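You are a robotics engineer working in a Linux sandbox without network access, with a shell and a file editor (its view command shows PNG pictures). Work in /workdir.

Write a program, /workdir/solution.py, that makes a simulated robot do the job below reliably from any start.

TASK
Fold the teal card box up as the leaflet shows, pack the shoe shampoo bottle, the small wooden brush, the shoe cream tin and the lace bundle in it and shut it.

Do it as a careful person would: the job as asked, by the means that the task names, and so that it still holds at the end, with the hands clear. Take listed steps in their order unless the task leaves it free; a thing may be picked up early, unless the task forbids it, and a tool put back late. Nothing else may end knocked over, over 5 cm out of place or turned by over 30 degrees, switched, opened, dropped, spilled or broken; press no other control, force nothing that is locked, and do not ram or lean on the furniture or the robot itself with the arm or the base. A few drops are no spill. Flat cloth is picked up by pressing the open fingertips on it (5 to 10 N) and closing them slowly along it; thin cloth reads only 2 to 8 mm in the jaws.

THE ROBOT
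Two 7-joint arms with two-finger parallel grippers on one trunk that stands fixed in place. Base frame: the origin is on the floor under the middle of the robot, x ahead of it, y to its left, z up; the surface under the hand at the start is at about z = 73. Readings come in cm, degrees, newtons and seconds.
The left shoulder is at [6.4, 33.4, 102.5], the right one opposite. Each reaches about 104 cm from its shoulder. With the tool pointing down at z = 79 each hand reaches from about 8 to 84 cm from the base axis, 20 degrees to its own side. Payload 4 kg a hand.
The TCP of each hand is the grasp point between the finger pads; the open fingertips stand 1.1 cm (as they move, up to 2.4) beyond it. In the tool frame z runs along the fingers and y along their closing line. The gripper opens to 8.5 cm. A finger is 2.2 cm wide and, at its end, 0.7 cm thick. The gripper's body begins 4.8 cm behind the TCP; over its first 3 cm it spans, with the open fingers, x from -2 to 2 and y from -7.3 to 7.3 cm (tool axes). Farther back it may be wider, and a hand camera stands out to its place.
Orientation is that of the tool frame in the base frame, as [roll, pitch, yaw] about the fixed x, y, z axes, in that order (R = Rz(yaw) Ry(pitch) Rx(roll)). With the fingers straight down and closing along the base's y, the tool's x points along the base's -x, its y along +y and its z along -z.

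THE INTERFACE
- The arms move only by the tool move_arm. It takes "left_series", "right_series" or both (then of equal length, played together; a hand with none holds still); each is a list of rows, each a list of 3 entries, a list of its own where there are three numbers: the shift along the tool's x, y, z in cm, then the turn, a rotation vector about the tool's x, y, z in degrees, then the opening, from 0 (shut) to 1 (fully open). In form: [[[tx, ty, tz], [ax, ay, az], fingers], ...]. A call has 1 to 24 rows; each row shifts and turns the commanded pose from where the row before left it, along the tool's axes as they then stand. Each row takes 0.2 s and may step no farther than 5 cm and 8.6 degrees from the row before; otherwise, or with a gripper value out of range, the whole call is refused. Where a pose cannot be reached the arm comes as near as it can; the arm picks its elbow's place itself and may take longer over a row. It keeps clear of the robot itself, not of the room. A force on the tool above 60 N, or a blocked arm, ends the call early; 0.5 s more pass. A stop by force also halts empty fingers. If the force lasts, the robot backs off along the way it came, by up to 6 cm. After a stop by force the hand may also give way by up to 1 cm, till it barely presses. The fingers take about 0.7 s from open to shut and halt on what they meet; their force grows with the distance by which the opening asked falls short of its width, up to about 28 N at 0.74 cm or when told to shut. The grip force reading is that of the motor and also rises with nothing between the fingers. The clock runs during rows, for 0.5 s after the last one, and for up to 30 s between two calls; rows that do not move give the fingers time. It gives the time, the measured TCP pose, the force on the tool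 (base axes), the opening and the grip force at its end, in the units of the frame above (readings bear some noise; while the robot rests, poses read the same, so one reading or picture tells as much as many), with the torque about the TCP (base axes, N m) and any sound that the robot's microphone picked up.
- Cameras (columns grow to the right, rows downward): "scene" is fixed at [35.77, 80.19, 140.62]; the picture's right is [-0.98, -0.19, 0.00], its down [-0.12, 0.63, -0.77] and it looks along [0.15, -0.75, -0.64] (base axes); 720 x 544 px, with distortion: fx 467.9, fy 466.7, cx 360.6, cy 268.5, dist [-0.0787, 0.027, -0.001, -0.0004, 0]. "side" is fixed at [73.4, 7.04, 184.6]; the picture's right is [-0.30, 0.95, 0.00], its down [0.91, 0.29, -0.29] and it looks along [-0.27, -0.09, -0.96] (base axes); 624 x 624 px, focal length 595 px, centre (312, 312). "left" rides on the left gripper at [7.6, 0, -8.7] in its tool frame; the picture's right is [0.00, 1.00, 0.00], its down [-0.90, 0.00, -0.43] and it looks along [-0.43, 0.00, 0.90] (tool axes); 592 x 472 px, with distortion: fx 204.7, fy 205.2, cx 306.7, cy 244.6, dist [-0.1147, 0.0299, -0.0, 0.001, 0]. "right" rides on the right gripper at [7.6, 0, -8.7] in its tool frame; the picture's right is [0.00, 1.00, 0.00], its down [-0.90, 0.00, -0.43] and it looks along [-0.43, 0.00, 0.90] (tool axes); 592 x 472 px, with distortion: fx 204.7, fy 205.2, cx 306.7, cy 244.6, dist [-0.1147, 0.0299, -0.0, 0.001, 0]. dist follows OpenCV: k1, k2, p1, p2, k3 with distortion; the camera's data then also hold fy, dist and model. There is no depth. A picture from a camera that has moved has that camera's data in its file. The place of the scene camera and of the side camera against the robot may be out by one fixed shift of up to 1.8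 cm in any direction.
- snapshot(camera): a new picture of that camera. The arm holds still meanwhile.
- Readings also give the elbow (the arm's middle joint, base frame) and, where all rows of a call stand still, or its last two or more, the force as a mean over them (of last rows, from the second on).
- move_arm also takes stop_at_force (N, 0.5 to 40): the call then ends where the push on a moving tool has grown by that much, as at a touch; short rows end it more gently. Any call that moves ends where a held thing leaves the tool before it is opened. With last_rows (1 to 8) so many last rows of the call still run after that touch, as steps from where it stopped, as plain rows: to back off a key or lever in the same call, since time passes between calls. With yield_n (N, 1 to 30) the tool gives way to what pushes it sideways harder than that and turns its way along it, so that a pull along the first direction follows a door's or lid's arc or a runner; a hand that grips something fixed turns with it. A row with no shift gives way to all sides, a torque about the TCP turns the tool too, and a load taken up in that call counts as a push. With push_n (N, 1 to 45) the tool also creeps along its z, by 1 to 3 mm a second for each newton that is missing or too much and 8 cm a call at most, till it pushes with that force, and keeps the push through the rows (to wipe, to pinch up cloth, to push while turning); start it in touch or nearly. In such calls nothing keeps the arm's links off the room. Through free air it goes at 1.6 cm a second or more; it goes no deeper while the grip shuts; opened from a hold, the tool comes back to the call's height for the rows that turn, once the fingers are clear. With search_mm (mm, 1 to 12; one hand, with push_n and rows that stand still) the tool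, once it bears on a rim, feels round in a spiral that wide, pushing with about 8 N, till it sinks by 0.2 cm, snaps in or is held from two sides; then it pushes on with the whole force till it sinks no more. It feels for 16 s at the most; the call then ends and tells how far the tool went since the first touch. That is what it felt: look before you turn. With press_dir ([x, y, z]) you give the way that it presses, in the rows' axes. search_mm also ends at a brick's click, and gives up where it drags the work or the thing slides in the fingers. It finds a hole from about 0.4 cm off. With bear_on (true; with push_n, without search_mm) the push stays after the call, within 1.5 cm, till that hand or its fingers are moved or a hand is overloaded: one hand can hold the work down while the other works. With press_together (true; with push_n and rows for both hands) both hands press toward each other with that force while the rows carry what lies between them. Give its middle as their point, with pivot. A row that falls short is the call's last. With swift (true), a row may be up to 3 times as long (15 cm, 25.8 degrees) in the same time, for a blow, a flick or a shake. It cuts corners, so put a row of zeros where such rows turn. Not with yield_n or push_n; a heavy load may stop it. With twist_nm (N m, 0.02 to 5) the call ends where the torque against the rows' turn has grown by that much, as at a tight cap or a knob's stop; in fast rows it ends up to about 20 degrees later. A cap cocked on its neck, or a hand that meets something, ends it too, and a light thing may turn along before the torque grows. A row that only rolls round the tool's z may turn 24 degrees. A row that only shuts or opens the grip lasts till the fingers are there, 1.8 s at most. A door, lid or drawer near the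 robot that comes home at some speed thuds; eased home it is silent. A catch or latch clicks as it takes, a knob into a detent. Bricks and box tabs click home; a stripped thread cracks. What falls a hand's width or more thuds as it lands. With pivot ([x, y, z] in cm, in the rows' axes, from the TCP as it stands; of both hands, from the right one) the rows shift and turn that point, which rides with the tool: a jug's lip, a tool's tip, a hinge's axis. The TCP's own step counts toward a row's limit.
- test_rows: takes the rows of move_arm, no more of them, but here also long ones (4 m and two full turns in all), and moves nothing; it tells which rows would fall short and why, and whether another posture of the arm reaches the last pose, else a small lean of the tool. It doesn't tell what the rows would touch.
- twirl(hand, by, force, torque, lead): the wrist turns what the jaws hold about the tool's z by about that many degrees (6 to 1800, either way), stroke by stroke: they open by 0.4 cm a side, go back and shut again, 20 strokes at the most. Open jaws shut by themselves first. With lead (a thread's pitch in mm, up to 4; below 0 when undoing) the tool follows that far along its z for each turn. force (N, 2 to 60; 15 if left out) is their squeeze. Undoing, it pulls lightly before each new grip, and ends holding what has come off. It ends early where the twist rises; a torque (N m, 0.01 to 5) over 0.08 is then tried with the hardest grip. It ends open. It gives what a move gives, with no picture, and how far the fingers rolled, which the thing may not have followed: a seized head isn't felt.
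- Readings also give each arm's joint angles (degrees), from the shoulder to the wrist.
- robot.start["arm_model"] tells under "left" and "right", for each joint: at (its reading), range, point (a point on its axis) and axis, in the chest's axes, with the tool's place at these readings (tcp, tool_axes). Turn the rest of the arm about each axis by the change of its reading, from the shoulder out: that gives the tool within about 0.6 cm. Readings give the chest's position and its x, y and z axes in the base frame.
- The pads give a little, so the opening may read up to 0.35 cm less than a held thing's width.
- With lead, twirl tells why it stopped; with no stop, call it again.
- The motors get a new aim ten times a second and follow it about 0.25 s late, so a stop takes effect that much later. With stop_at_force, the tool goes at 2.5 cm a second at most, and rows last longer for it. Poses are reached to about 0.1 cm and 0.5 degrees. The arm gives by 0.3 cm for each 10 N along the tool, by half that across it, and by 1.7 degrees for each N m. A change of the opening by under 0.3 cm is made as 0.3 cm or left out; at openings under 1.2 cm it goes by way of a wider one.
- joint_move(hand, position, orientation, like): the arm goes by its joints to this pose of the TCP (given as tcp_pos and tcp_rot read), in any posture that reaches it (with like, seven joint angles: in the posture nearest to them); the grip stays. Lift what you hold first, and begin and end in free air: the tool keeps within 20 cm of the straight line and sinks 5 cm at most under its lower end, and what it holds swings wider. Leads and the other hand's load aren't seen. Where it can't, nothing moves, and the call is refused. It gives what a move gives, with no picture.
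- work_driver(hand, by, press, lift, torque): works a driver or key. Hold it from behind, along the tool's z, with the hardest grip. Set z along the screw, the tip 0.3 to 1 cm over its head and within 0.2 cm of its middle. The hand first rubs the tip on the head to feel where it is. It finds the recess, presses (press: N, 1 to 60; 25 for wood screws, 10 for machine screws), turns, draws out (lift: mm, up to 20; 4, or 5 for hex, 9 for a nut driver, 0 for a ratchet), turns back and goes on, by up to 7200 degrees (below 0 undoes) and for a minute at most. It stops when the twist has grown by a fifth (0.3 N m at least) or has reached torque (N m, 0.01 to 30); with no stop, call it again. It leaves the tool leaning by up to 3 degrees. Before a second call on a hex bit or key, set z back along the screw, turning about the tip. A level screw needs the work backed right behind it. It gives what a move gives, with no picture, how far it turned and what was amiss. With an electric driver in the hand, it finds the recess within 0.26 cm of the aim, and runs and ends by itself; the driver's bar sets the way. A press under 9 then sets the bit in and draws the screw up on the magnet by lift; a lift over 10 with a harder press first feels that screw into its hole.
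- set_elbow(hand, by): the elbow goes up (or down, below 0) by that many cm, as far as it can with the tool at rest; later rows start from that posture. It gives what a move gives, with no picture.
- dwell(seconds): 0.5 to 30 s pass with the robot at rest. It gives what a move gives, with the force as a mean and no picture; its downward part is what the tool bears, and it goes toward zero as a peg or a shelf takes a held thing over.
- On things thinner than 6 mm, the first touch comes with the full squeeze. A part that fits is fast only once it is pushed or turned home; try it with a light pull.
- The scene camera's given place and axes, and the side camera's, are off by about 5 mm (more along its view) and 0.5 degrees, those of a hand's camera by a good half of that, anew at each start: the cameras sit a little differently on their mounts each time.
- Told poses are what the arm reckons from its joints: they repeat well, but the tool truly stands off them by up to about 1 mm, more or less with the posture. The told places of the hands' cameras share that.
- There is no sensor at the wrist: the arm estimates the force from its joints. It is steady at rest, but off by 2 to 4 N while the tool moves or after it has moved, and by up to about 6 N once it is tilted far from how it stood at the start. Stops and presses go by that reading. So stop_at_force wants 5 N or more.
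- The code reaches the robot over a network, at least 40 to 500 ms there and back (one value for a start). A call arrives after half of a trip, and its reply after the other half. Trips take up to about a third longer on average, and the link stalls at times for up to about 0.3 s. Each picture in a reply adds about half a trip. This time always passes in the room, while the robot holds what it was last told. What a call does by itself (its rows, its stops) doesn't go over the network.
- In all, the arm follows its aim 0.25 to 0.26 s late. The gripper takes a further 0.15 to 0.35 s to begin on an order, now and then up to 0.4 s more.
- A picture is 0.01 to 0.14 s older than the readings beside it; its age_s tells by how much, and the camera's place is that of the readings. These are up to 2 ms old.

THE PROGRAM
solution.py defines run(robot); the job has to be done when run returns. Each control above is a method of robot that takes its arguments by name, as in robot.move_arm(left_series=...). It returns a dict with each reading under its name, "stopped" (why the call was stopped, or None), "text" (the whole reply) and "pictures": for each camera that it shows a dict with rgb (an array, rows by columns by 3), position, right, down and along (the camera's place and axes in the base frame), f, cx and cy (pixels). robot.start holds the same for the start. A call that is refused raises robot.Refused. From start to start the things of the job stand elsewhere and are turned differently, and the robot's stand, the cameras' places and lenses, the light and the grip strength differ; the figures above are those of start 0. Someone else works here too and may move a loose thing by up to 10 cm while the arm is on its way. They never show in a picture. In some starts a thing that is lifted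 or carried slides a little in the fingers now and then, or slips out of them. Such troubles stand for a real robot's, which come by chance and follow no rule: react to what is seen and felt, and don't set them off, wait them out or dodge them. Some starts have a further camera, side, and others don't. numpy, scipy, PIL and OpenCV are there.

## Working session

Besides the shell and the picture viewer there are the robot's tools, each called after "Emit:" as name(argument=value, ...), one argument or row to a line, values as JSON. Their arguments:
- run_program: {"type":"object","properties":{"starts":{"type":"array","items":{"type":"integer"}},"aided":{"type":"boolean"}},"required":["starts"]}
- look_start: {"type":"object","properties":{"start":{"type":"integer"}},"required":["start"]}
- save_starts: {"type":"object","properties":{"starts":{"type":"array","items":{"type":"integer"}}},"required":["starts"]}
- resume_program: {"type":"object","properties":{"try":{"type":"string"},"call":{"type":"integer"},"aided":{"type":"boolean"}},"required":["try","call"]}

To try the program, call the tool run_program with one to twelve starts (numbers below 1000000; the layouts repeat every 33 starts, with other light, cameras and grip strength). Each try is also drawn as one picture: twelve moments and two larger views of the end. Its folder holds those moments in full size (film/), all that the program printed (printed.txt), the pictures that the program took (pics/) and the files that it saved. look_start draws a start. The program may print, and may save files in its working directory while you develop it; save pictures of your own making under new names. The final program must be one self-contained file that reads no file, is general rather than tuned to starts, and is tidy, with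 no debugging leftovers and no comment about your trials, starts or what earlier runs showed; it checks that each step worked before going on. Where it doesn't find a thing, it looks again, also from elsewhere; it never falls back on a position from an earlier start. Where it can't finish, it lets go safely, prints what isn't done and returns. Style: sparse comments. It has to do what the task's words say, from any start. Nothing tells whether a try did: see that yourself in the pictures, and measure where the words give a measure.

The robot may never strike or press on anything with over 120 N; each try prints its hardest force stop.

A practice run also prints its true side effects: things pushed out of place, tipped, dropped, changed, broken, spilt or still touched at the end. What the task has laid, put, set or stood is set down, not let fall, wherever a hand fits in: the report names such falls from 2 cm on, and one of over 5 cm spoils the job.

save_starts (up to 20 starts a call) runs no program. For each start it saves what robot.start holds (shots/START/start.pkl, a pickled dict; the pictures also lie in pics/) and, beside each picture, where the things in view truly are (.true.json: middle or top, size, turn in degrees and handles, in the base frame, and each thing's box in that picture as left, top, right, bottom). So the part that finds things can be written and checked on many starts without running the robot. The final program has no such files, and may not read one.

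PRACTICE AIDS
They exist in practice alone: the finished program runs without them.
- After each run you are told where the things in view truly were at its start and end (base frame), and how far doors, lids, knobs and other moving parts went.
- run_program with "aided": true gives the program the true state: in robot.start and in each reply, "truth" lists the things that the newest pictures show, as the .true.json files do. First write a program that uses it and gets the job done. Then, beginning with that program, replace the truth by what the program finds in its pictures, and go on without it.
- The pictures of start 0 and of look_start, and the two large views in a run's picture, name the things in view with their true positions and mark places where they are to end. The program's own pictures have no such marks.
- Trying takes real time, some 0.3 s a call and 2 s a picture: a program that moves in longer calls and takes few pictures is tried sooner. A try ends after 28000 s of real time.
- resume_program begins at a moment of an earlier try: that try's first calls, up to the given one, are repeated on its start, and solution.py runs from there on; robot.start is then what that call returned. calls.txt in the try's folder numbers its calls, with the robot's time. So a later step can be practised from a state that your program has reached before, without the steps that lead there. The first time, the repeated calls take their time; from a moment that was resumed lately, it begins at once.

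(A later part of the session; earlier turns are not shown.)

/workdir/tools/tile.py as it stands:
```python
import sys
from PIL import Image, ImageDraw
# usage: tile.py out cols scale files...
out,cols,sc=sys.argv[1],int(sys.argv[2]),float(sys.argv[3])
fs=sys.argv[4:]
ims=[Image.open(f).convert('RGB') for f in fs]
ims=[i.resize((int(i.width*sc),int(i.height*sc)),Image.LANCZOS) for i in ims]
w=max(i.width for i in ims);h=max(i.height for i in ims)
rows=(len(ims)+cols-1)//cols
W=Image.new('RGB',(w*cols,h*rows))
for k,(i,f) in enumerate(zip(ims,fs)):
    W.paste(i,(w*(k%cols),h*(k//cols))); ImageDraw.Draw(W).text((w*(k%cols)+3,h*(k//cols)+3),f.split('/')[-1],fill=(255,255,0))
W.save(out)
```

```bash
cd /workdir; cat src/g_pack.py; ls runs/073_start227/pics | tail -60; cat runs/073_start227/printed.txt | tail -30
```

```text
class Packer(Folder):
    """Packing the goods and shutting the lid."""

    def within(self, point):
        return (abs(self.box.local(point)[:2]) < (10, 9)).all()

    def base(self, point):
        """The height of the surface under a point."""
        if (abs(self.tray.local(point)[:2]) < (13.75, 6.25)).all():
            return 0.4
        return CARD if self.within(point) else 0.0

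    def spot(self, goods, near, radius, empty=()):
        """Notes where the right hand's camera sees these goods. One that has been handled may have tumbled."""
        view = self.view('right')
        for good in goods:
            others = [*empty, *(place for name, place in self.goods.items() if place and name != good.name)]
            place = find_good(view, good, others, near, radius, self.base(near), self.edge)
            if not place and good.name in self.handled:
                place = find_lump(view, self.box, self.tray, others, near, radius, self.edge)
            self.goods[good.name] = place

    def seek(self, good, empty):
        """Looks for a good on the tray, in the box and on the table round them, but not at places known to be empty."""
        tray, box = self.tray.origin, self.box.origin
        places = [(tray, self.tray.yaw + 90), (box, 90)]
        places += [(middle + (x, 0, 0), 0) for middle in ((tray + box) / 2, tray, box) for x in (0, -14, 14)]
        self.goods = {other.name: self.goods[other.name] for other in GOODS if self.packed(other)}
        for point, heading in places:
            self.arms.travel({'right': overlook(point, self.outward(point, heading), 21)}, 14)
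            missing = [other for other in GOODS if other is not good and not self.goods.get(other.name)]
            self.spot([*missing, good], point, 24, empty)
            if self.goods[good.name]:
                return
        raise Trouble(f'the {good.name} is nowhere to be seen')

    def outward(self, point, heading):
        """This heading or its opposite, whichever points away from the right shoulder or, in doubt, needs less turning."""
        away = bearing('right', point)
        away += 0.1 * wrap(self.arms.aim['right'].heading - away)
        return away + wrap(2 * (heading - away)) / 2

    def packed(self, good):
        place = self.goods.get(good.name)
        return bool(place) and all((abs(self.box.local(place.point(end * (place.length / 2 - 0.8), 0, 0))[:2]) < (9.3, 8.2)).all()
                                   for end in (1, -1))

    def make_room(self):
        """Draws the box away from the tray, and so from whatever lies or leans against its front wall."""
        self.arms.travel({'right': self.rest('right')}, self.clearance(), settle=0)
        self.slide(('side', -1), [(*self.work_place().point(0, 8, 0)[:2], 0, 0)])
        self.goods = {}
        self.count_packed(GOODS)

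    def pick(self, good):
        """Grips a good across its width, and never the box's wall with it. Gives the hand's pose."""
        arms = self.arms

        def grip(z):
            place = self.goods[good.name]
            heading = bearing('right', place.origin) if place.round else self.outward(place.origin, place.yaw)
            tip = place.point(0, 0, self.base(place.origin) + 0.7 + z)
            pose = Pose(tip, heading, width=min(place.width + 1.5, FULL)).reachable('right')
            across = way(heading + 90)
            if self.within(tip + across * pose.width / 2) != self.within(tip - across * pose.width / 2):
                pose = pose.above(6.6)
            return pose.raised(0.9 * sin(abs(pose.lean @ across[:2])))

        empty = []
        for _ in range(5):
            if not self.goods.get(good.name):
                self.seek(good, empty)
            before, hover = self.goods[good.name], grip(10)
            arms.travel({'right': hover.but(tip=hover.tip - way(hover.heading) * 3)}, 11)
            self.spot([good], before.origin, 13)
            if not self.goods[good.name]:
                empty.append(before)
            elif np.linalg.norm(self.goods[good.name].origin - before.origin) < 2:
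                if abs(wrap(grip(10).heading - hover.heading)) < 20:
                    break
        else:
            raise Trouble(f'the {good.name} does not stay in place')
        self.handled.add(good.name)
        tumbled = self.goods[good.name].tumbled
        arms.go('right', grip(6), grip(6 if tumbled else 2.4), settle=1)
        with suppress(Trouble):
            arms.go('right', grip(0), stop_at_force=14)
        arms.go('right', arms.aim['right'].but(width=(good.height if tumbled else good.width) - 0.8), settle=4)
        if not self.grips() or arms.width('right') > good.width + (1.3 if tumbled else 0.5):
            raise Trouble(f'the {good.name} is not between the fingers')
        self.goods[good.name] = None
        return arms.aim['right']

    def grips(self):
        return self.arms.width('right') > self.arms.aim['right'].width + 0.25

    def set_down(self, pose):
        """Lowers the good in the fingers until it touches, at about this pose, and lets go."""
        arms = self.arms
        arms.go('right', pose.raised(1.4), speed=10, settle=1)
        with suppress(Trouble):
            arms.go('right', pose.raised(-0.3), stop_at_force=8)
        arms.loaded = False
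        down = arms.actual('right').but(width=arms.width('right') + 1)
        arms.go('right', down.raised(0.1), settle=3)
        arms.go('right', down.but(tip=down.tip - down.axes()[:, 2] * 8))

    def pack(self, good, count):
        arms = self.arms

        def over(z):
            x, y = good.place
            z += CARD + 0.7 * cos(good.lean) + good.width / 2 * sin(abs(good.lean))
            return self.box.pose((x + 0.7 * sin(good.lean), y, z), 90, (good.lean, home.lean @ way(home.heading)[:2]), home.width)

        if count == 2:
            self.make_room()
        arms.travel({'left': self.watch()}, 27, settle=0)
        home = self.pick(good)
        arms.loaded = True
        try:
            arms.go('right', home.raised(2), speed=10)
            arms.go('right', home.above(9), over(7.8), settle=1)
            if not self.grips():
                raise Trouble(f'the {good.name} slipped out of the fingers')
            if self.look('left') > 0.3:
                self.approach(lambda: {'right': over(7.8)}, ['left'], 9, anywhere=True)
            self.set_down(over(0))
        except Trouble:
            if arms.loaded and self.grips():
                arms.go('right', arms.aim['right'].above(10), home.above(10))
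                self.set_down(home)
            raise
        self.count_packed([good])

    def count_packed(self, goods):
        self.arms.travel({'right': overlook(self.box.point(0, -1, 0), self.box.yaw + 90, 15)}, 9)
        self.spot(goods, self.box.origin, 14)

    def front_finger(self, r, z, lean):
        return self.box.crease('front').pose((r + 1.1 * cos(lean), 0, z - 1.1 * sin(lean)), 0, (lean, 0))

    def crease_lid(self):
        """With one finger, pushes the back wall upright and bends the lid over the box."""
        arms, crease = self.arms, self.box.crease('back')

        def at(r, z):
            return crease.pose((r + 1.1, 0, z), 0)

        def lid(angle, along):
            return at(0.15 * cos(angle) - along * sin(angle), 5.96 + along * cos(angle) + 0.15 * sin(angle))

        arms.go('left', at(23.5, 24), at(23.5, 7))
        arms.go('left', *[at(23.1 * cos(back) + 0.15, 23.1 * sin(back) - 2.5) for back in range(25, 91, 5)],
                *[lid(angle, 14.6 - angle / 15) for angle in range(5, 61, 5)], speed=8)
        arms.wait(3)
        arms.go('left', *[lid(angle, 11) for angle in range(50, -1, -10)], at(12, 19), speed=8)
        self.box.folds.update({'back': 45.0, 'lid': 30.0})

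    def shut(self, _):
        """The open left hand brings the lid down while a right finger steers the flap behind the front wall."""
        arms, finger = self.arms, self.front_finger

        def jaws(r, z, lean):
            return self.box.crease('back').pose((r - 4 * cos(lean), 0, z + 4 * sin(lean)), -90, (lean, 0), 8)

        arms.travel({'left': self.watch().above(self.clearance() + 2)}, self.clearance() + 2, settle=0)
        self.approach(lambda: {'right': finger(2, 13, 45)}, HANDS, 13)
        arms.go('right', finger(2, 5, 45), finger(0.2, 5, 45))
        arms.go('left', self.box.crease('back').pose((21, 0, self.clearance() + 6), 0))
        if self.box.folds['lid'] < 20:
            self.crease_lid()
        else:
            arms.go('left', self.box.crease('back').pose((19, 0, 19), 0))
        arms.go('left', jaws(14, 12, 40), jaws(13, 5.5, 60))
        arms.go('left', jaws(4, 5.5, 60), jaws(1.5, 4.5, 60), jaws(0.15, 3.5, 55), jaws(0.15, 3.5, 43), speed=5, settle=1)
        self.box.folds.update({'back': 88.0, 'lid': 62.0})
        arms.go('right', finger(5, 5, 45), finger(6, 9, 8))
        arms.go('right', finger(2.3, 9.2, 8), finger(1.2, 8.3, 8), finger(0, 7.2, 8), finger(-1.3, 6.9, 8), speed=3, settle=1)
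        for lean in (37, 31):
            arms.go('left', jaws(0.15, 3.5, lean), speed=3, settle=1)
        arms.go('right', finger(3, 7.5, 8), speed=4)
        arms.go('left', jaws(0.15, 3.5, 24), speed=3, settle=1)
        arms.go('left', jaws(2, 9, 24), jaws(6, 16, 24))
        arms.go('right', finger(3, 12, 0), finger(-4, 12, 0))
        arms.go('right', finger(-4, 5.9, 0), speed=5, settle=1)
        arms.wait(4)
        arms.go('right', finger(-4, 7, 0), speed=2)
        self.box.folds.update({'back': 88.0, 'lid': 91.0, 'flap': 88.0})
        self.check_lid()

    def check_lid(self):
        """Looks at the lid from both sides, once it has had time to spring back."""
        self.arms.travel({'left': overlook(self.box.point(-14, 0, 0), -90, 22),
                          'right': overlook(self.box.point(14, -1, 0), 90, 22)}, 22)
        self.arms.wait(3)
        self.look(*HANDS, ranges={'lid': (30, 96), 'back': (36, 90)})

    def is_shut(self):
        return self.box.folds['back'] > 80 and self.box.folds['back'] + self.box.folds['lid'] > 174

    def fill(self):
        for _ in range(3):
            for good in GOODS:
                self.attempt(f'pack the {good.name}', partial(self.pack, good), partial(self.packed, good), tries=5)
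            self.count_packed(GOODS)
            if all(map(self.packed, GOODS)):
                return
        raise Trouble('could not keep all goods in the box')

    def close(self):
        self.step('shut the lid', self.shut, self.is_shut, {'back': (12, 90), 'lid': (0, 96), 'flap': (20, 100)})

    def leave(self):
        self.withdraw()
        with suppress(Trouble):
            self.arms.travel({hand: self.rest(hand).above(30) for hand in HANDS}, 30)


450_right.json
450_right.png
452_right.json
452_right.png
454_right.json
454_right.png
456_right.json
456_right.png
458_right.json
458_right.png
460_right.json
460_right.png
463_right.json
463_right.png
465_right.json
465_right.png
467_right.json
467_right.png
469_right.json
469_right.png
471_right.json
471_right.png
474_left.json
474_left.png
476_left.json
476_left.png
478_left.json
478_left.png
480_left.json
480_left.png
483_right.json
483_right.png
485_right.json
485_right.png
488_right.json
488_right.png
490_right.json
490_right.png
492_right.json
492_right.png
494_right.json
494_right.png
496_right.json
496_right.png
498_right.json
498_right.png
500_right.json
500_right.png
502_right.json
502_right.png
504_right.json
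504_right.png
507_left.json
507_left.png
509_left.json
509_left.png
512_left.json
512_left.png
514_left.json
514_left.png
pack the shoe shampoo bottle: the shoe shampoo bottle is nowhere to be seen
pack the shoe shampoo bottle: the shoe shampoo bottle is nowhere to be seen
pack the shoe shampoo bottle: the shoe shampoo bottle is nowhere to be seen
pack the shoe shampoo bottle: the shoe shampoo bottle is nowhere to be seen
pack the shoe shampoo bottle: the shoe shampoo bottle is nowhere to be seen
Stopped: could not pack the shoe shampoo bottle. Not done: pack the goods, shut the lid.
```

```bash
cd /workdir; cat tools/lib.py; cat tools/goods.py; ls runs/073_start227/pics | grep -E '^3[4-9]' | grep png; python3 tools/tile.py view/a.png 2 1.0 runs/073_start227/pics/351_right.png runs/073_start227/pics/353_right.png runs/073_start227/pics/355_right.png runs/073_start227/pics/369_right.png
```

```text
import json,pickle,glob,time,sys
sys.path.insert(0,'/workdir/tools')
for f in sorted(glob.glob('/workdir/src/[a-y]_*.py')): exec(compile(open(f).read(),f,'exec'))
from PIL import Image
def loadpic(f):
    c=json.load(open(f.replace('.png','.json'))); c['rgb']=np.array(Image.open(f).convert('RGB')); return c
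def loadview(f,corr=np.zeros(6)): return View(f.split('_')[-1][:-4],loadpic(f),corr)
def truths(n):
    out={}
    for f in glob.glob('/workdir/shots/%d/pics/*.true.json'%n):
        d=json.load(open(f)); d=d if isinstance(d,list) else d['things']
        out.update({t['name']:t for t in d})
    return out
def overlay(v,box,scale=2):
    im=cv2.resize(np.clip(v.rgb,0,255).astype(np.uint8),None,fx=scale,fy=scale,interpolation=cv2.INTER_CUBIC)
    for b in v.rim_points(box)[2]:
        cv2.polylines(im,[np.round(((v.project(b)+0.5)*scale-0.5)*8).astype(np.int32)],True,(255,0,0),1,cv2.LINE_AA,3)
    idx,goal,ac,n=v.match(box,0.4)
    for g in goal: cv2.circle(im,tuple(np.round((g+0.5)*scale-0.5).astype(int)),1,(255,255,0),-1)
    return im
exec(open('/workdir/tools/lib.py').read())
NAMES=dict(zip(('shampoo','brush','tin','laces'),['shoe shampoo bottle','small wooden brush','shoe cream tin','lace bundle']))
DATA={}
for f in sorted(glob.glob('/workdir/runs/041_*/goods.pkl')):
    n=int(f.split('start')[1].split('/')[0]); out,o,yaw=pickle.load(open(f,'rb'))
    DATA[n]=[View('right',p,c) for p,c,t in out],truths(n),Frame(*o[:2],yaw)
def patch(v,fr,z,hx,hy,step):
    x,y=np.meshgrid(np.arange(-hx,hx+1e-6,step),np.arange(hy,-hy-1e-6,-step))
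    return v.sample(v.rgb,v.project(fr.origin+np.stack([x,y,x*0+z],-1)@fr.axes.T))
340_right.png
343_right.png
345_right.png
347_right.png
349_right.png
351_right.png
353_right.png
355_right.png
358_left.png
361_left.png
364_left.png
366_left.png
369_right.png
371_right.png
373_right.png
375_right.png
377_right.png
380_right.png
382_right.png
384_right.png
386_right.png
388_right.png
390_right.png
393_left.png
395_left.png
399_left.png
```

View /workdir/view/a.png

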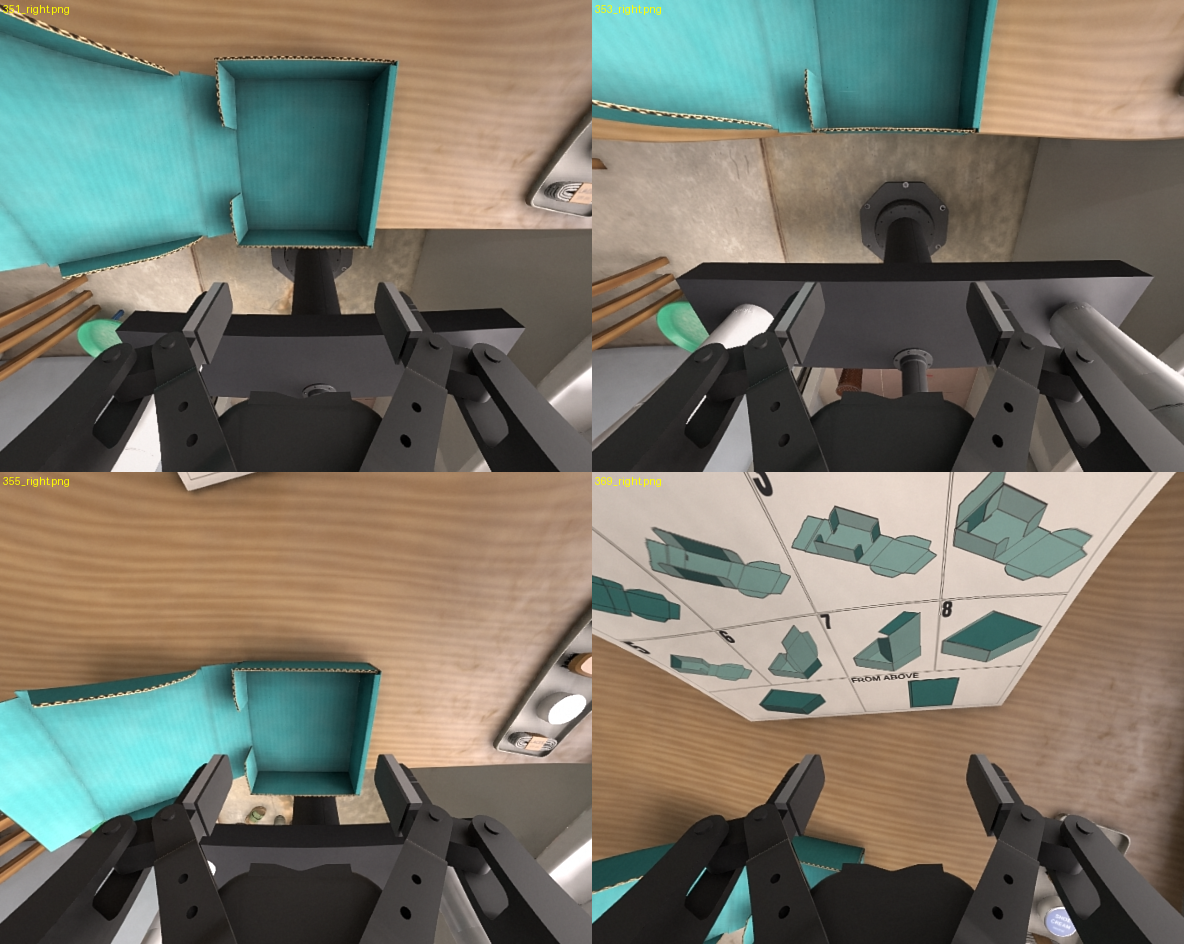

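```bash
cd /workdir; ls runs/073_start227/pics | grep -E '^3[0-4]' | grep png; P=runs/073_start227/pics; python3 tools/tile.py view/a.png 3 0.8 $(ls $P/3[2-4]*_right.png | tail -12); grep -n -A40 'def locate_tray\|def find_tray' src/*.py | head -120
```

```text
303_left.png
311_left.png
330_left.png
331_right.png
334_right.png
336_right.png
338_right.png
340_right.png
343_right.png
345_right.png
347_right.png
349_right.png
src/c_view.py:227:def find_tray(views):
src/c_view.py-228-    """Axes on the goods' tray, x along it, or None."""
src/c_view.py-229-    step = 0.4
src/c_view.py-230-    x, y = np.meshgrid(np.arange(15, 105, step), np.arange(-70, 20, step))
src/c_view.py-231-    total = weight = 0
src/c_view.py-232-    for view in views:
src/c_view.py-233-        pixels = view.project(np.stack([x, y, np.full(x.shape, TABLE + 1)], -1))
src/c_view.py-234-        known = (view.sample(view.rgb, pixels).sum(2) > 170) * view.bare(pixels) * (view.sample(view.teal, pixels) < 0.1)
src/c_view.py-235-        total = total + known * np.clip((view.sample(view.warm, pixels) - 0.17) / 0.08, -1, 1)
src/c_view.py-236-        weight = weight + known
src/c_view.py-237-    wood = (total / np.maximum(weight, 1)).astype(np.float32)
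src/c_view.py-238-    u, v = np.meshgrid(*[np.arange(-45, 46) * step] * 2)
src/c_view.py-239-    best = []
src/c_view.py-240-    for yaw in range(0, 180, 4):
src/c_view.py-241-        depth = rounded_box(u * cos(yaw) + v * sin(yaw), v * cos(yaw) - u * sin(yaw), 27.5, 12.5, 1.5)
src/c_view.py-242-        outer, inner = abs(depth - 1.2) < 0.8, abs(depth + 0.9) < 0.6
src/c_view.py-243-        score = cv2.filter2D(wood, -1, (outer / outer.sum() - inner / inner.sum()).astype(np.float32),
src/c_view.py-244-                             borderType=cv2.BORDER_CONSTANT)
src/c_view.py-245-        best.append((score.max(), x.flat[score.argmax()], y.flat[score.argmax()], yaw))
src/c_view.py-246-    return Frame(*max(best)[1:]) if max(best)[0] > 0.95 else None
src/c_view.py-247-
src/c_view.py-248-
```

View /workdir/view/a.png

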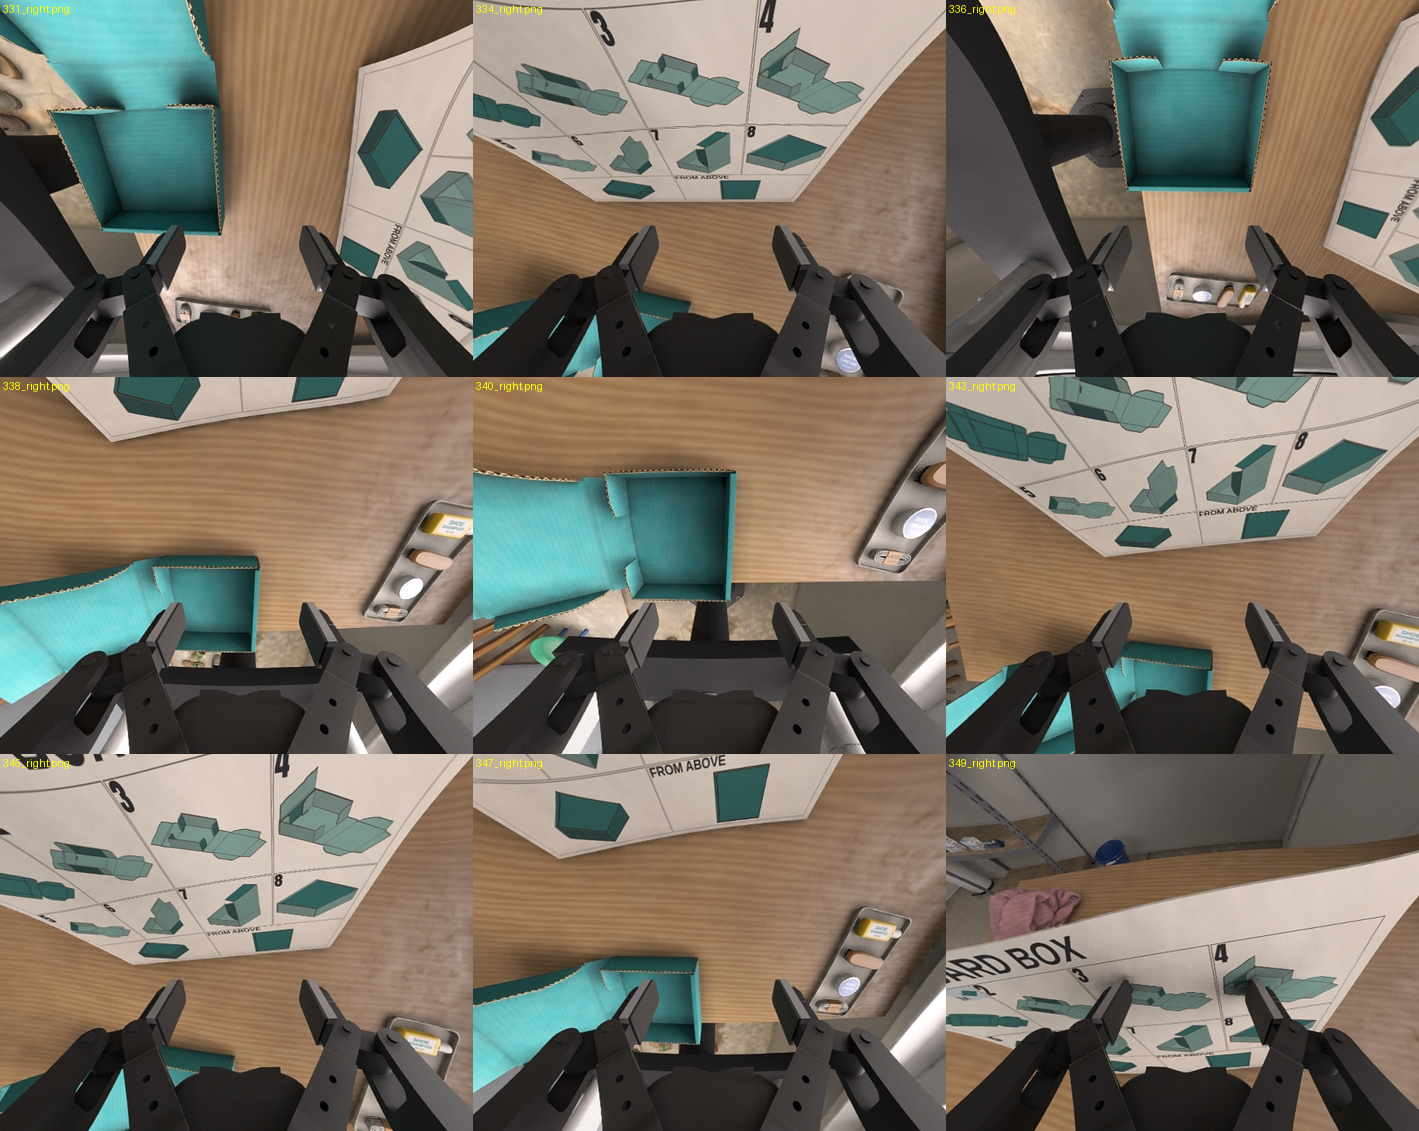

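```bash
cd /workdir; cat src/e_job.py; cat src/c_view.py; ls runs/073_start227/pics | grep png | head -12
```

```text
SLACK = 2.0


class Bench:
    """What is known of the table, the tray and the box, and the moves that all steps share."""

    def __init__(self, robot):
        self.robot = robot
        self.arms = Arms(robot)
        self.corrections = {hand: np.zeros(6) for hand in HANDS}
        self.box = self.edge = self.tray = None
        self.latched = False
        self.holding = None
        self.bent = set()
        self.goods = {}
        self.handled = set()

    def view(self, camera):
        return View(camera, self.arms.picture(camera), self.corrections.get(camera, np.zeros(6)))

    def rest(self, hand):
        return Pose((min(self.edge + 8, 46), 52 if hand == 'left' else -20, TABLE + 22), 0)

    def survey(self):
        """Finds the blank, the table's edge and the tray, and measures how the hands' cameras sit."""
        arms = self.arms
        views = [View(hand, self.robot.start['pictures'][hand]) for hand in HANDS]
        for x, y in ((50, 25), (42, 10), (58, 35), (None, None)):
            self.box, self.edge = find_blank(views), find_edge(views)
            if self.box and self.edge:
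                break
            if x is None:
                raise Trouble('the blank or the edge of the table is nowhere to be seen')
            arms.travel({'left': overlook((x, y), -90, 28), 'right': overlook((x, y - 45), 90, 28)}, 24)
            views = [self.view(hand) for hand in HANDS]
        measured = False
        for x, y in ((26, -28), (34, -34), (16, -30), (26, -18)):
            middle = self.box.point(0, 8, 0)
            views = []
            for left, right in ((-90, ((self.edge + x, y), 0, 28)), (90, ((self.edge + 10, middle[1] - 22), 90, 16))):
                arms.travel({'left': overlook(middle + (0, 8, 0), left, 19),
                             'right': overlook(*right)}, 16, settle=2)
                views += [self.view(hand) for hand in HANDS]
            self.tray = find_tray(views[1::2]) or find_tray(views[1:2]) or self.tray
            self.edge = find_edge(views) or self.edge
            first, last = find_blank(views[:1]), find_blank(views[2:3])
            self.box = last or first or self.box
            if first and last and np.linalg.norm(first.origin - last.origin) < 3 and abs(wrap(first.yaw - last.yaw)) < 3:
                corrections = dict(self.corrections)
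                box = fit_box(views, last, corrections=corrections)
                if box.share > 0.6:
                    self.box, self.corrections, measured = box, corrections, True
            if measured and self.tray:
                return
        raise Trouble('the tray is nowhere to be seen' if measured else 'the blank cannot be measured')

    def look(self, *hands, unsure=None, ranges=None, earlier=()):
        """Updates the box from the hands' cameras. Gives how far it had moved."""
        fixed = ('front', 'top', 'inner') if self.latched else ()
        loose = {name: 3.0 for name, angle in self.box.folds.items() if angle and name not in fixed}
        loose.update({name: 15.0 for name in [*(unsure or ()), *(ranges or ())]})
        found = locate([*earlier, *map(self.view, hands)], self.box, loose, ranges)
        if not found:
            raise Trouble('lost sight of the box')
        moved = np.linalg.norm(found.origin - self.box.origin) + abs(wrap(found.yaw - self.box.yaw)) / 4
        self.box = found
        return moved

    def work_x(self):
        """The near panels either hang well over the table's edge or lie well inside it, within the left hand's reach."""
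        return min(self.edge + 11, max(self.edge + 10, 54.4)) if self.edge > 37.5 else max(self.edge + 18.8, 48.8)

    def lid_left(self):
        return cos(self.box.yaw) > 0

    def work_place(self):
        """Where the box is worked on: square to the table's edge, clear of the tray and in reach of both hands."""
        x = self.work_x()
        if self.latched:
            return Frame(x, max(self.tray_side(x - 14, x + 14) + 14, 4), 0)
        if self.lid_left():
            return Frame(x, max(self.tray_side(x - 17, x + 17) + 26.5, 16), 0)
        return Frame(x, max(self.tray_side(x - 11, x + 11) + 41.5, self.tray_side(x - 17, x + 17) + 35, 18), 180)

    def in_place(self, slack=0.0):
        goal = self.work_place()
        dx, dy, _ = self.box.origin - goal.origin
        return (-1.1 - 0.6 * slack < dx < 1.1 + 0.8 * slack and -1.5 - slack < dy < 3 + 2 * slack
                and abs(wrap(self.box.yaw - goal.yaw)) < 3.5 + 3 * slack)

    def approach(self, goals, cameras, height=10.0, anywhere=False):
        """Brings the hands over their places on the box, following it if it has been moved meanwhile."""
        for _ in range(4):
            self.arms.travel(goals(), height)
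            if self.look(*cameras) < 1.5:
                return
            if not anywhere and not self.in_place(SLACK):
                raise Trouble('the box has been moved')
        raise Trouble('the box does not stay in place')

    def withdraw(self):
        """Opens the fingers where they are and lifts both hands clear."""
        arms = self.arms
        arms.loaded = False
        self.holding = None
        for hand in sorted(HANDS, key=lambda hand: -arms.width(hand)):
            pose = arms.actual(hand)
            if pose.tip[2] > TABLE + (15 if pose.width > 8.2 else 28):
                continue
            if pose.width > 0.15:
                pose = pose.but(width=min(max(pose.width + 1, 6), FULL)).raised(0.3)
            back = pose.but(tip=pose.tip + UP - pose.axes()[:, 2] * 6)
            for path, settle in (([pose], 3), ([pose.raised(1), back], 0), ([back.above(16)], 0)):
                with suppress(Trouble):
                    arms.go(hand, *path, speed=12, settle=settle)

    def clearance(self):
        """A height at which a hand passes over all of the box."""
        return max(self.box.points('border')[:, 2].max() - TABLE + 4, 12)

    def inspect(self, ranges=None):
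        """Looks the box over from four places round the panel in doubt, and from higher up if need be."""
        arms = self.arms
        height = self.clearance() + 4
        arms.travel({'right': self.rest('right')}, height, settle=0)
        middle = self.box.point(0, PANELS[next(iter(ranges or ['floor']))].hinge[1], 0)
        for rise in (3, 12):
            views = []
            for heading, x, y in ((90, 7, 0), (90, -6, 0), (0, 0, -9), (0, 0, 9)):
                arms.travel({'left': overlook(middle + (x, y, 0), heading, height + rise)}, height)
                views.append(self.view('left'))
            try:
                return self.look(ranges=ranges, earlier=views)
            except Trouble:
                continue
        raise Trouble('lost sight of the box')

    def attempt(self, what, action, done, ranges=None, tries=4):
        """Runs a step until it is seen to have worked."""
        for count in range(tries):
            if done():
                return
            try:
                for hand in HANDS:
                    self.arms.swing_elbow(hand, -40, 8)
                action(count)
            except Trouble as trouble:
                print(f'{what}: {trouble}')
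                self.withdraw()
                self.inspect(ranges)
        if not done():
            raise Trouble(f'could not {what}')

    def hold(self, hand, pose, force, brace=None):
        """Presses shut fingers on the card with this force, braced against a push from the direction given."""
        arms = self.arms
        arms.go(hand, pose.raised(1.6), settle=1)
        free, shift = arms.force(hand), UP * (0.4 - 0.04 * force)
        for _ in range(4):
            arms.go(hand, pose.but(tip=pose.tip + shift), speed=4, settle=1)
            *sideways, push = arms.force(hand) - free
            miss = np.zeros(2)
            if brace is not None and push > 8:
                miss = np.array(sideways) * min(force / push, 2) + 6 * way(brace)[:2]
            if push > force - 4 and np.linalg.norm(miss) < 5:
                return
            shift += (*0.07 * miss, (push - force) * np.clip((0.4 - shift[2]) / max(push, 1), 0.035, 0.07))
            # An arm that lags much farther behind its aim counts as blocked.
            shift *= min(1, 3 / np.linalg.norm(shift))
        if push < 0.65 * force:
            raise Trouble('the fingers find nothing to press on')

    def tray_side(self, low, high):
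        """The largest y that the tray takes up between these two x."""
        rim = [self.tray.point(13.75 * a, 6.25 * b, 0) for t in np.linspace(-1, 1, 21)
               for a, b in ((t, 1), (t, -1), (1, t), (-1, t))]
        return max(y - 2 * max(low - x, x - high, 0) for x, y, _ in rim)

    def slide(self, name, route):
        """Pinches a standing wall and leads the box along a route of (x, y, yaw, tilt)."""
        arms = self.arms
        depth = -0.34 if name == 'front' else 0.1

        def grip(box, z, width, tilt=0.0):
            crease = box.crease(name)
            r = 0.15 + (depth - 0.15) * cos(tilt) + z * sin(tilt)
            return crease.pose((r, 0, z * cos(tilt) + (0.2 - depth) * sin(tilt)), facing, (tilt, 0), width)

        end = self.box.moved(*route[-1][:3])
        facing = min((90, -90), key=lambda d: max(
            abs(wrap(box.crease(name).yaw + d - bearing('left', box.crease(name).origin))) for box in (self.box, end)))
        self.approach(lambda: {'left': grip(self.box, 10, 4.5)}, ['left'], self.clearance(), anywhere=True)
        arms.go('left', grip(self.box, 3, 4.5))
        arms.go('left', grip(self.box, 3, 0), settle=4)
        if not 0.15 < arms.width('left') < 1.6:
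            raise Trouble('the wall is not between the fingers')
        last, path = np.array([*self.box.origin[:2], self.box.yaw, 0.0]), []
        for place in np.array(route, float):
            place[2] = last[2] + wrap(place[2] - last[2])
            count = math.ceil(max(np.linalg.norm(place[:2] - last[:2]) / 1.6, abs(place[2:] - last[2:]).max() / 4, 1))
            for x, y, yaw, tilt in np.linspace(last, place, count + 1)[1:]:
                path.append(grip(self.box.moved(x, y, yaw), 3, 0, tilt))
            last = place
        arms.loaded = True
        try:
            arms.go('left', *path, settle=1)
        finally:
            arms.loaded = False
            here = arms.actual('left')
            yaw = here.heading - facing - PANELS[name].outward
            origin = here.tip - Box(0, 0, yaw).crease(name).point(depth, 0, 0)
            self.box = self.box.moved(*origin[:2], wrap(yaw))
        arms.go('left', grip(end, 3, 4.5), settle=3)
        arms.go('left', grip(end, 13, 4.5), settle=1)
        self.look('left')


class View:
    """A picture and its camera. The correction is a shift and a turn of the camera on its mount."""

    def __init__(self, camera, picture, correction=np.zeros(6)):
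        self.camera = camera
        self.told = np.array(picture['position'], float), np.array([picture[k] for k in ('right', 'down', 'along')], float)
        self.focal = np.array([picture['f'], picture.get('fy') or picture['f']])
        self.centre = np.array([picture['cx'], picture['cy']])
        self.dist = np.zeros(5) if picture.get('dist') is None else np.array(picture['dist'], float)
        self.correct(correction)
        self.rgb = cv2.GaussianBlur(np.asarray(picture['rgb'])[..., :3].astype(np.float32), (0, 0), 0.6)
        self.rgb *= self.balance()
        red, green, blue = np.moveaxis(self.rgb, 2, 0)
        self.teal = (green - red) / (green + red + 20)
        self.warm = (red - blue) / (red + blue + 20)
        pixels = np.stack(np.meshgrid(*map(np.arange, red.shape[::-1])), -1)
        self.blobs = cv2.connectedComponents(((self.teal > 0.15) & self.bare(pixels)).astype(np.uint8))[1]

    def balance(self):
        """Gains that take the colour cast out, by the bare wood in front of the robot."""
        x, y = np.meshgrid(np.arange(45, 72, 0.5), np.arange(-45, 55, 0.5))
        pixels = self.project(np.stack([x, y, np.full(x.shape, TABLE)], -1))
        colours = np.log(self.sample(self.rgb, pixels)[self.bare(pixels)] + 1)
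        hues = colours - colours[:, 1:2]
        wood = (hues[:, 0] > 0.02) & (hues[:, 0] - hues[:, 2] > 0.22) & (colours[:, 1] > 3.8)
        return np.exp(np.array([0.21, 0, -0.3]) - np.median(hues[wood], 0)) if wood.sum() > 200 else 1.0

    def correct(self, correction):
        self.position = self.told[0] + correction[:3] @ self.told[1]
        self.axes = turn(correction[3:]) @ self.told[1]

    def project(self, points):
        d = (np.asarray(points, float) - self.position) @ self.axes.T
        depth = np.maximum(d[..., 2], 1e-3)
        x, y = d[..., 0] / depth, d[..., 1] / depth
        far = np.maximum(np.hypot(x, y) / 2.4, 1)
        x, y = x / far, y / far
        k1, k2, p1, p2, k3 = self.dist
        r2 = x * x + y * y
        scale = 1 + r2 * (k1 + r2 * (k2 + r2 * k3))
        return np.stack([x * scale + 2 * p1 * x * y + p2 * (r2 + 2 * x * x),
                         y * scale + p1 * (r2 + 2 * y * y) + 2 * p2 * x * y], -1) * self.focal + self.centre

    def sample(self, image, pixels, outside=0.0):
        pixels = pixels.astype(np.float32)
        return cv2.remap(image, pixels[..., 0], pixels[..., 1], cv2.INTER_LINEAR,
                         borderMode=cv2.BORDER_CONSTANT, borderValue=[outside] * 3)

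    def rim_points(self, box):
        """The rims of the panels' faces that look toward this camera, and the outward directions there."""
        rims, outs, borders = [], [], []
        for name, (axes, shift) in box.placed().items():
            panel = PANELS[name]
            facing = (self.position - axes @ panel.hinge - shift) @ axes[:, 2]
            shift = shift + axes[:, 2] * math.copysign(CARD / 2, facing)
            rims.append(panel.rim @ axes.T + shift)
            outs.append(panel.out @ axes.T)
            borders.append(panel.border @ axes.T + shift)
        return np.vstack(rims), np.vstack(outs), borders

    def silhouette(self, borders):
        mask = np.zeros(self.teal.shape, np.uint8)
        for border in borders:
            cv2.fillPoly(mask, [np.round(self.project(border) * 8).astype(np.int32)], 1, shift=3)
        return mask

    def bare(self, pixels):
        """Whether these pixels are clear of the hand that carries the camera."""
        slope = (pixels - self.centre) / self.focal
        return (slope[..., 1] < 0.12 + 0.6 * np.maximum(abs(slope[..., 0]) - 0.6, 0)) | (self.camera not in HANDS)

    def match(self, box, reach):
        """Pairs the model's outline with the teal outline in the picture, up to reach (cm) away."""
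        rims, outs, borders = self.rim_points(box)
        mask = self.silhouette(borders)
        pixels = self.project(rims)
        normals = np.vstack([axes[:, 2] + 0 * PANELS[name].rim for name, (axes, _) in box.placed().items()])
        along = self.project(rims + np.cross(normals, outs) * 0.1) - pixels
        across = along[:, ::-1] * [1, -1] / np.maximum(np.linalg.norm(along, axis=1, keepdims=True), 1e-9)
        across *= np.sign(np.sum(across * (self.project(rims + outs * 0.1) - pixels), 1, keepdims=True))
        probe = pixels[:, None] + across[:, None] * np.array([2.5, 4.5])[:, None]
        index = np.flatnonzero(self.sample(mask.astype(np.float32), probe, 1.0).max(1) < 0.3)
        if not len(index):
            return index, pixels[index], across[index], 0
        pixels, across = pixels[index], across[index]
        scale = self.focal[0] / np.linalg.norm(rims[index] - self.position, axis=1)
        limit = np.clip(reach * scale, 2, 40)
        steps = np.arange(-limit.max() - 2, limit.max() + 2.1, 0.5)
        line = pixels[:, None] + across[:, None] * steps[:, None]
        teal = self.sample(self.teal, line, np.nan)
        light = self.sample(self.rgb, line).sum(2)
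        inner, outer = teal[:, :-8], teal[:, 8:]
        fall = np.nan_to_num(teal[:, 2:-6] - teal[:, 6:-2])
        steps = steps[4:-4]
        good = (inner > 0.1) & (outer < 0.06) & (light[:, 8:] > 0.45 * light[:, :-8]) & (abs(steps) <= limit[:, None])
        good[:, 1:-1] &= (fall[:, 1:-1] >= fall[:, :-2]) & (fall[:, 1:-1] >= fall[:, 2:]) & (fall[:, 1:-1] > 0.05)
        good[:, [0, -1]] = False
        rows = np.flatnonzero(good.any(1))
        best = np.where(good, abs(steps), np.inf).argmin(1)[rows]
        a, b, c = (fall[rows, best + k] for k in (-1, 0, 1))
        offset = steps[best] + 0.25 * (a - c) / np.minimum(a - 2 * b + c, -1e-6)
        return index[rows], pixels[rows] + across[rows] * offset[:, None], across[rows], len(index)


def search_box(views, box, shift, swing):
    """Tries places within shift (cm) and swing (degrees) for the one that covers most teal and least wood."""
    body = (box.points('inside') - box.origin) @ box.axes
    maps = [np.clip(v.teal / 0.15, 0, 1) - np.clip((v.warm - 0.1) / 0.1, 0, 1) for v in views]
    while True:
        step = max(shift / 8, 0.5)
        grid = np.arange(-shift, shift + 1e-6, step)
        places = box.origin + np.array([(x, y, 0) for x in grid for y in grid])
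        best = []
        for yaw in box.yaw + np.linspace(-swing, swing, 2 * math.ceil(swing / step / 2.5) + 1):
            points = places[:, None] + body @ turn([0, 0, yaw]).T
            score = sum(v.sample(m, v.project(points)).mean(1) for v, m in zip(views, maps))
            best.append((score.max(), *places[score.argmax()][:2], yaw))
        box = box.moved(*max(best)[1:])
        if step <= 1:
            return box
        shift, swing = step * 1.5, min(swing, step * 4)


def fit_box(views, box, loose=None, reach=2.0, corrections=None):
    """Fits the box's place, the folds in loose (name: doubt in degrees) and, if given, the cameras' corrections.

    The result's seen is the length of outline that fits, its doubt the largest uncertainty of its place (both cm).
    """
    loose = loose or {}
    cameras = list(corrections or {})
    prior = np.r_[box.origin[:2], box.yaw, 0.0, [box.folds[n] for n in loose], np.zeros(6 * len(cameras))]
    spread = np.r_[3.0, 3.0, 8.0, 0.1, list(loose.values()), np.tile([0.25, 0.25, 0.5, 0.25, 0.25, 0.25], len(cameras))]

    def unpack(p):
        for view in views:
            if view.camera in cameras:
                corrections[view.camera] = p[4 + len(loose):].reshape(-1, 6)[cameras.index(view.camera)]
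                view.correct(corrections[view.camera])
        return Box(*p[:3], {**box.folds, **dict(zip(loose, p[4:]))})

    def misses(p, matches):
        model = unpack(p)
        return np.concatenate([np.sum((v.project(v.rim_points(model)[0][index]) - goal) * across, 1) + p[3]
                               for v, (index, goal, across, _) in zip(views, matches)])

    p = prior.copy()
    for near in [r for r in (reach, reach, reach * 0.7, reach * 0.5, reach * 0.3) if r > 0.5] + [0.5, 0.4, 0.4]:
        matches = [view.match(unpack(p), near) for view in views]
        miss = misses(p, matches)
        slope = np.stack([(misses(p + d, matches) - miss) / 0.01 for d in np.eye(len(p)) * 0.01], 1)
        change = np.zeros(len(p))
        for width in (near * 6, near * 3, near * 2, near * 2):
            weight = 1 / (1 + ((miss + slope @ change) / width) ** 2) ** 2
            normal = slope.T @ (slope * weight[:, None]) + np.diag(spread ** -2.0)
            change = np.linalg.solve(normal, (prior - p) / spread ** 2 - slope.T @ (miss * weight))
        p = p + change
    result = unpack(p)
    doubt = np.sqrt(np.diag(np.linalg.inv(normal)))
    result.seen = 0.8 * np.sum(abs(misses(p, matches)) < 1.2)
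    result.share = result.seen / max(0.8 * sum(m[3] for m in matches), 1)
    result.doubt = max(doubt[0], doubt[1], doubt[2] / 4)
    return result


def mismatch(views, box):
    """The share of the box's picture that the model contradicts."""
    wrong = total = 0
    for view in views:
        mask = view.silhouette(view.rim_points(box)[2]) > 0
        blob = np.isin(view.blobs, np.unique(view.blobs[mask & (view.blobs > 0)]))
        wood = cv2.connectedComponents((view.warm > 0.18).astype(np.uint8))[1]
        table = np.isin(wood, np.unique(wood[~mask & (wood > 0)]))
        wrong += np.sum(blob & ~mask) + np.sum(mask & table)
        total += np.sum(blob | mask & table)
    return wrong / max(total, 1)


def scan_folds(views, box, ranges):
    """Tries each named fold through its range and keeps what fits the pictures best."""
    for name, (low, high) in ranges.items():
        trials = [Box(*box.origin[:2], box.yaw, {**box.folds, name: angle})
                  for angle in [box.folds[name], *np.linspace(low, high, math.ceil((high - low) / 12) + 1)]]
        box = min(trials, key=lambda trial: mismatch(views, trial) + (0.002 if trial is not trials[0] else 0))
    return box


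def locate(views, box, loose, ranges):
    """The box near where it was, or None."""
    for shift in (0, 4, 14):
        guess = search_box(views, box, shift, 2.5 * shift) if shift else box
        if ranges:
            guess = scan_folds(views, fit_box(views, guess, loose, 1.0), ranges)
        found = fit_box(views, guess, loose)
        found.wrong = mismatch(views, found)
        if found.seen > 28 and found.wrong < 0.06 and found.doubt < 0.25:
            return found
    return None


def find_blank(views):
    """The flat blank anywhere on the table, or None."""
    guesses = [search_box(views, Box(56, 18, yaw), 32, 90) for yaw in (0, 180)]
    fits = [fit_box(views, guess, corrections={view.camera: None for view in views}) for guess in guesses]
    best = max(fits, key=lambda box: box.seen)
    return best if best.share > 0.5 and best.seen > 80 else None


def find_edge(views):
    """The x of the table's near edge, or None."""
    xs, ys = np.arange(18, 56, 0.1), np.arange(-40, 55, 1.0)
    points = np.stack(np.broadcast_arrays(xs[:, None], ys, TABLE), -1)
    score = 0
    for view in views:
        pixels = view.project(points)
        warm, teal = view.sample(view.warm, pixels, np.nan), view.sample(view.teal, pixels, np.nan)
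        rise = np.where((teal[:-8] < 0.05) & (warm[8:] > 0.15), np.clip(warm[8:] - warm[:-8], -0.15, 0.15), 0)
        score = score + np.nan_to_num(rise).mean(1)
    return xs[score.argmax() + 4] if score.max() > 0.02 else None


def rounded_box(x, y, length, width, radius):
    """Signed distance to a rounded rectangle."""
    dx, dy = abs(x) - length / 2 + radius, abs(y) - width / 2 + radius
    return np.hypot(np.maximum(dx, 0), np.maximum(dy, 0)) + np.minimum(np.maximum(dx, dy), 0) - radius


def find_tray(views):
    """Axes on the goods' tray, x along it, or None."""
    step = 0.4
    x, y = np.meshgrid(np.arange(15, 105, step), np.arange(-70, 20, step))
    total = weight = 0
    for view in views:
        pixels = view.project(np.stack([x, y, np.full(x.shape, TABLE + 1)], -1))
        known = (view.sample(view.rgb, pixels).sum(2) > 170) * view.bare(pixels) * (view.sample(view.teal, pixels) < 0.1)
        total = total + known * np.clip((view.sample(view.warm, pixels) - 0.17) / 0.08, -1, 1)
        weight = weight + known
    wood = (total / np.maximum(weight, 1)).astype(np.float32)
    u, v = np.meshgrid(*[np.arange(-45, 46) * step] * 2)
    best = []
    for yaw in range(0, 180, 4):
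        depth = rounded_box(u * cos(yaw) + v * sin(yaw), v * cos(yaw) - u * sin(yaw), 27.5, 12.5, 1.5)
        outer, inner = abs(depth - 1.2) < 0.8, abs(depth + 0.9) < 0.6
        score = cv2.filter2D(wood, -1, (outer / outer.sum() - inner / inner.sum()).astype(np.float32),
                             borderType=cv2.BORDER_CONSTANT)
        best.append((score.max(), x.flat[score.argmax()], y.flat[score.argmax()], yaw))
    return Frame(*max(best)[1:]) if max(best)[0] > 0.95 else None


000_left.png
000_right.png
000_scene.png
000_side.png
004_left.png
005_right.png
009_left.png
010_right.png
014_left.png
015_right.png
019_left.png
020_right.png
```

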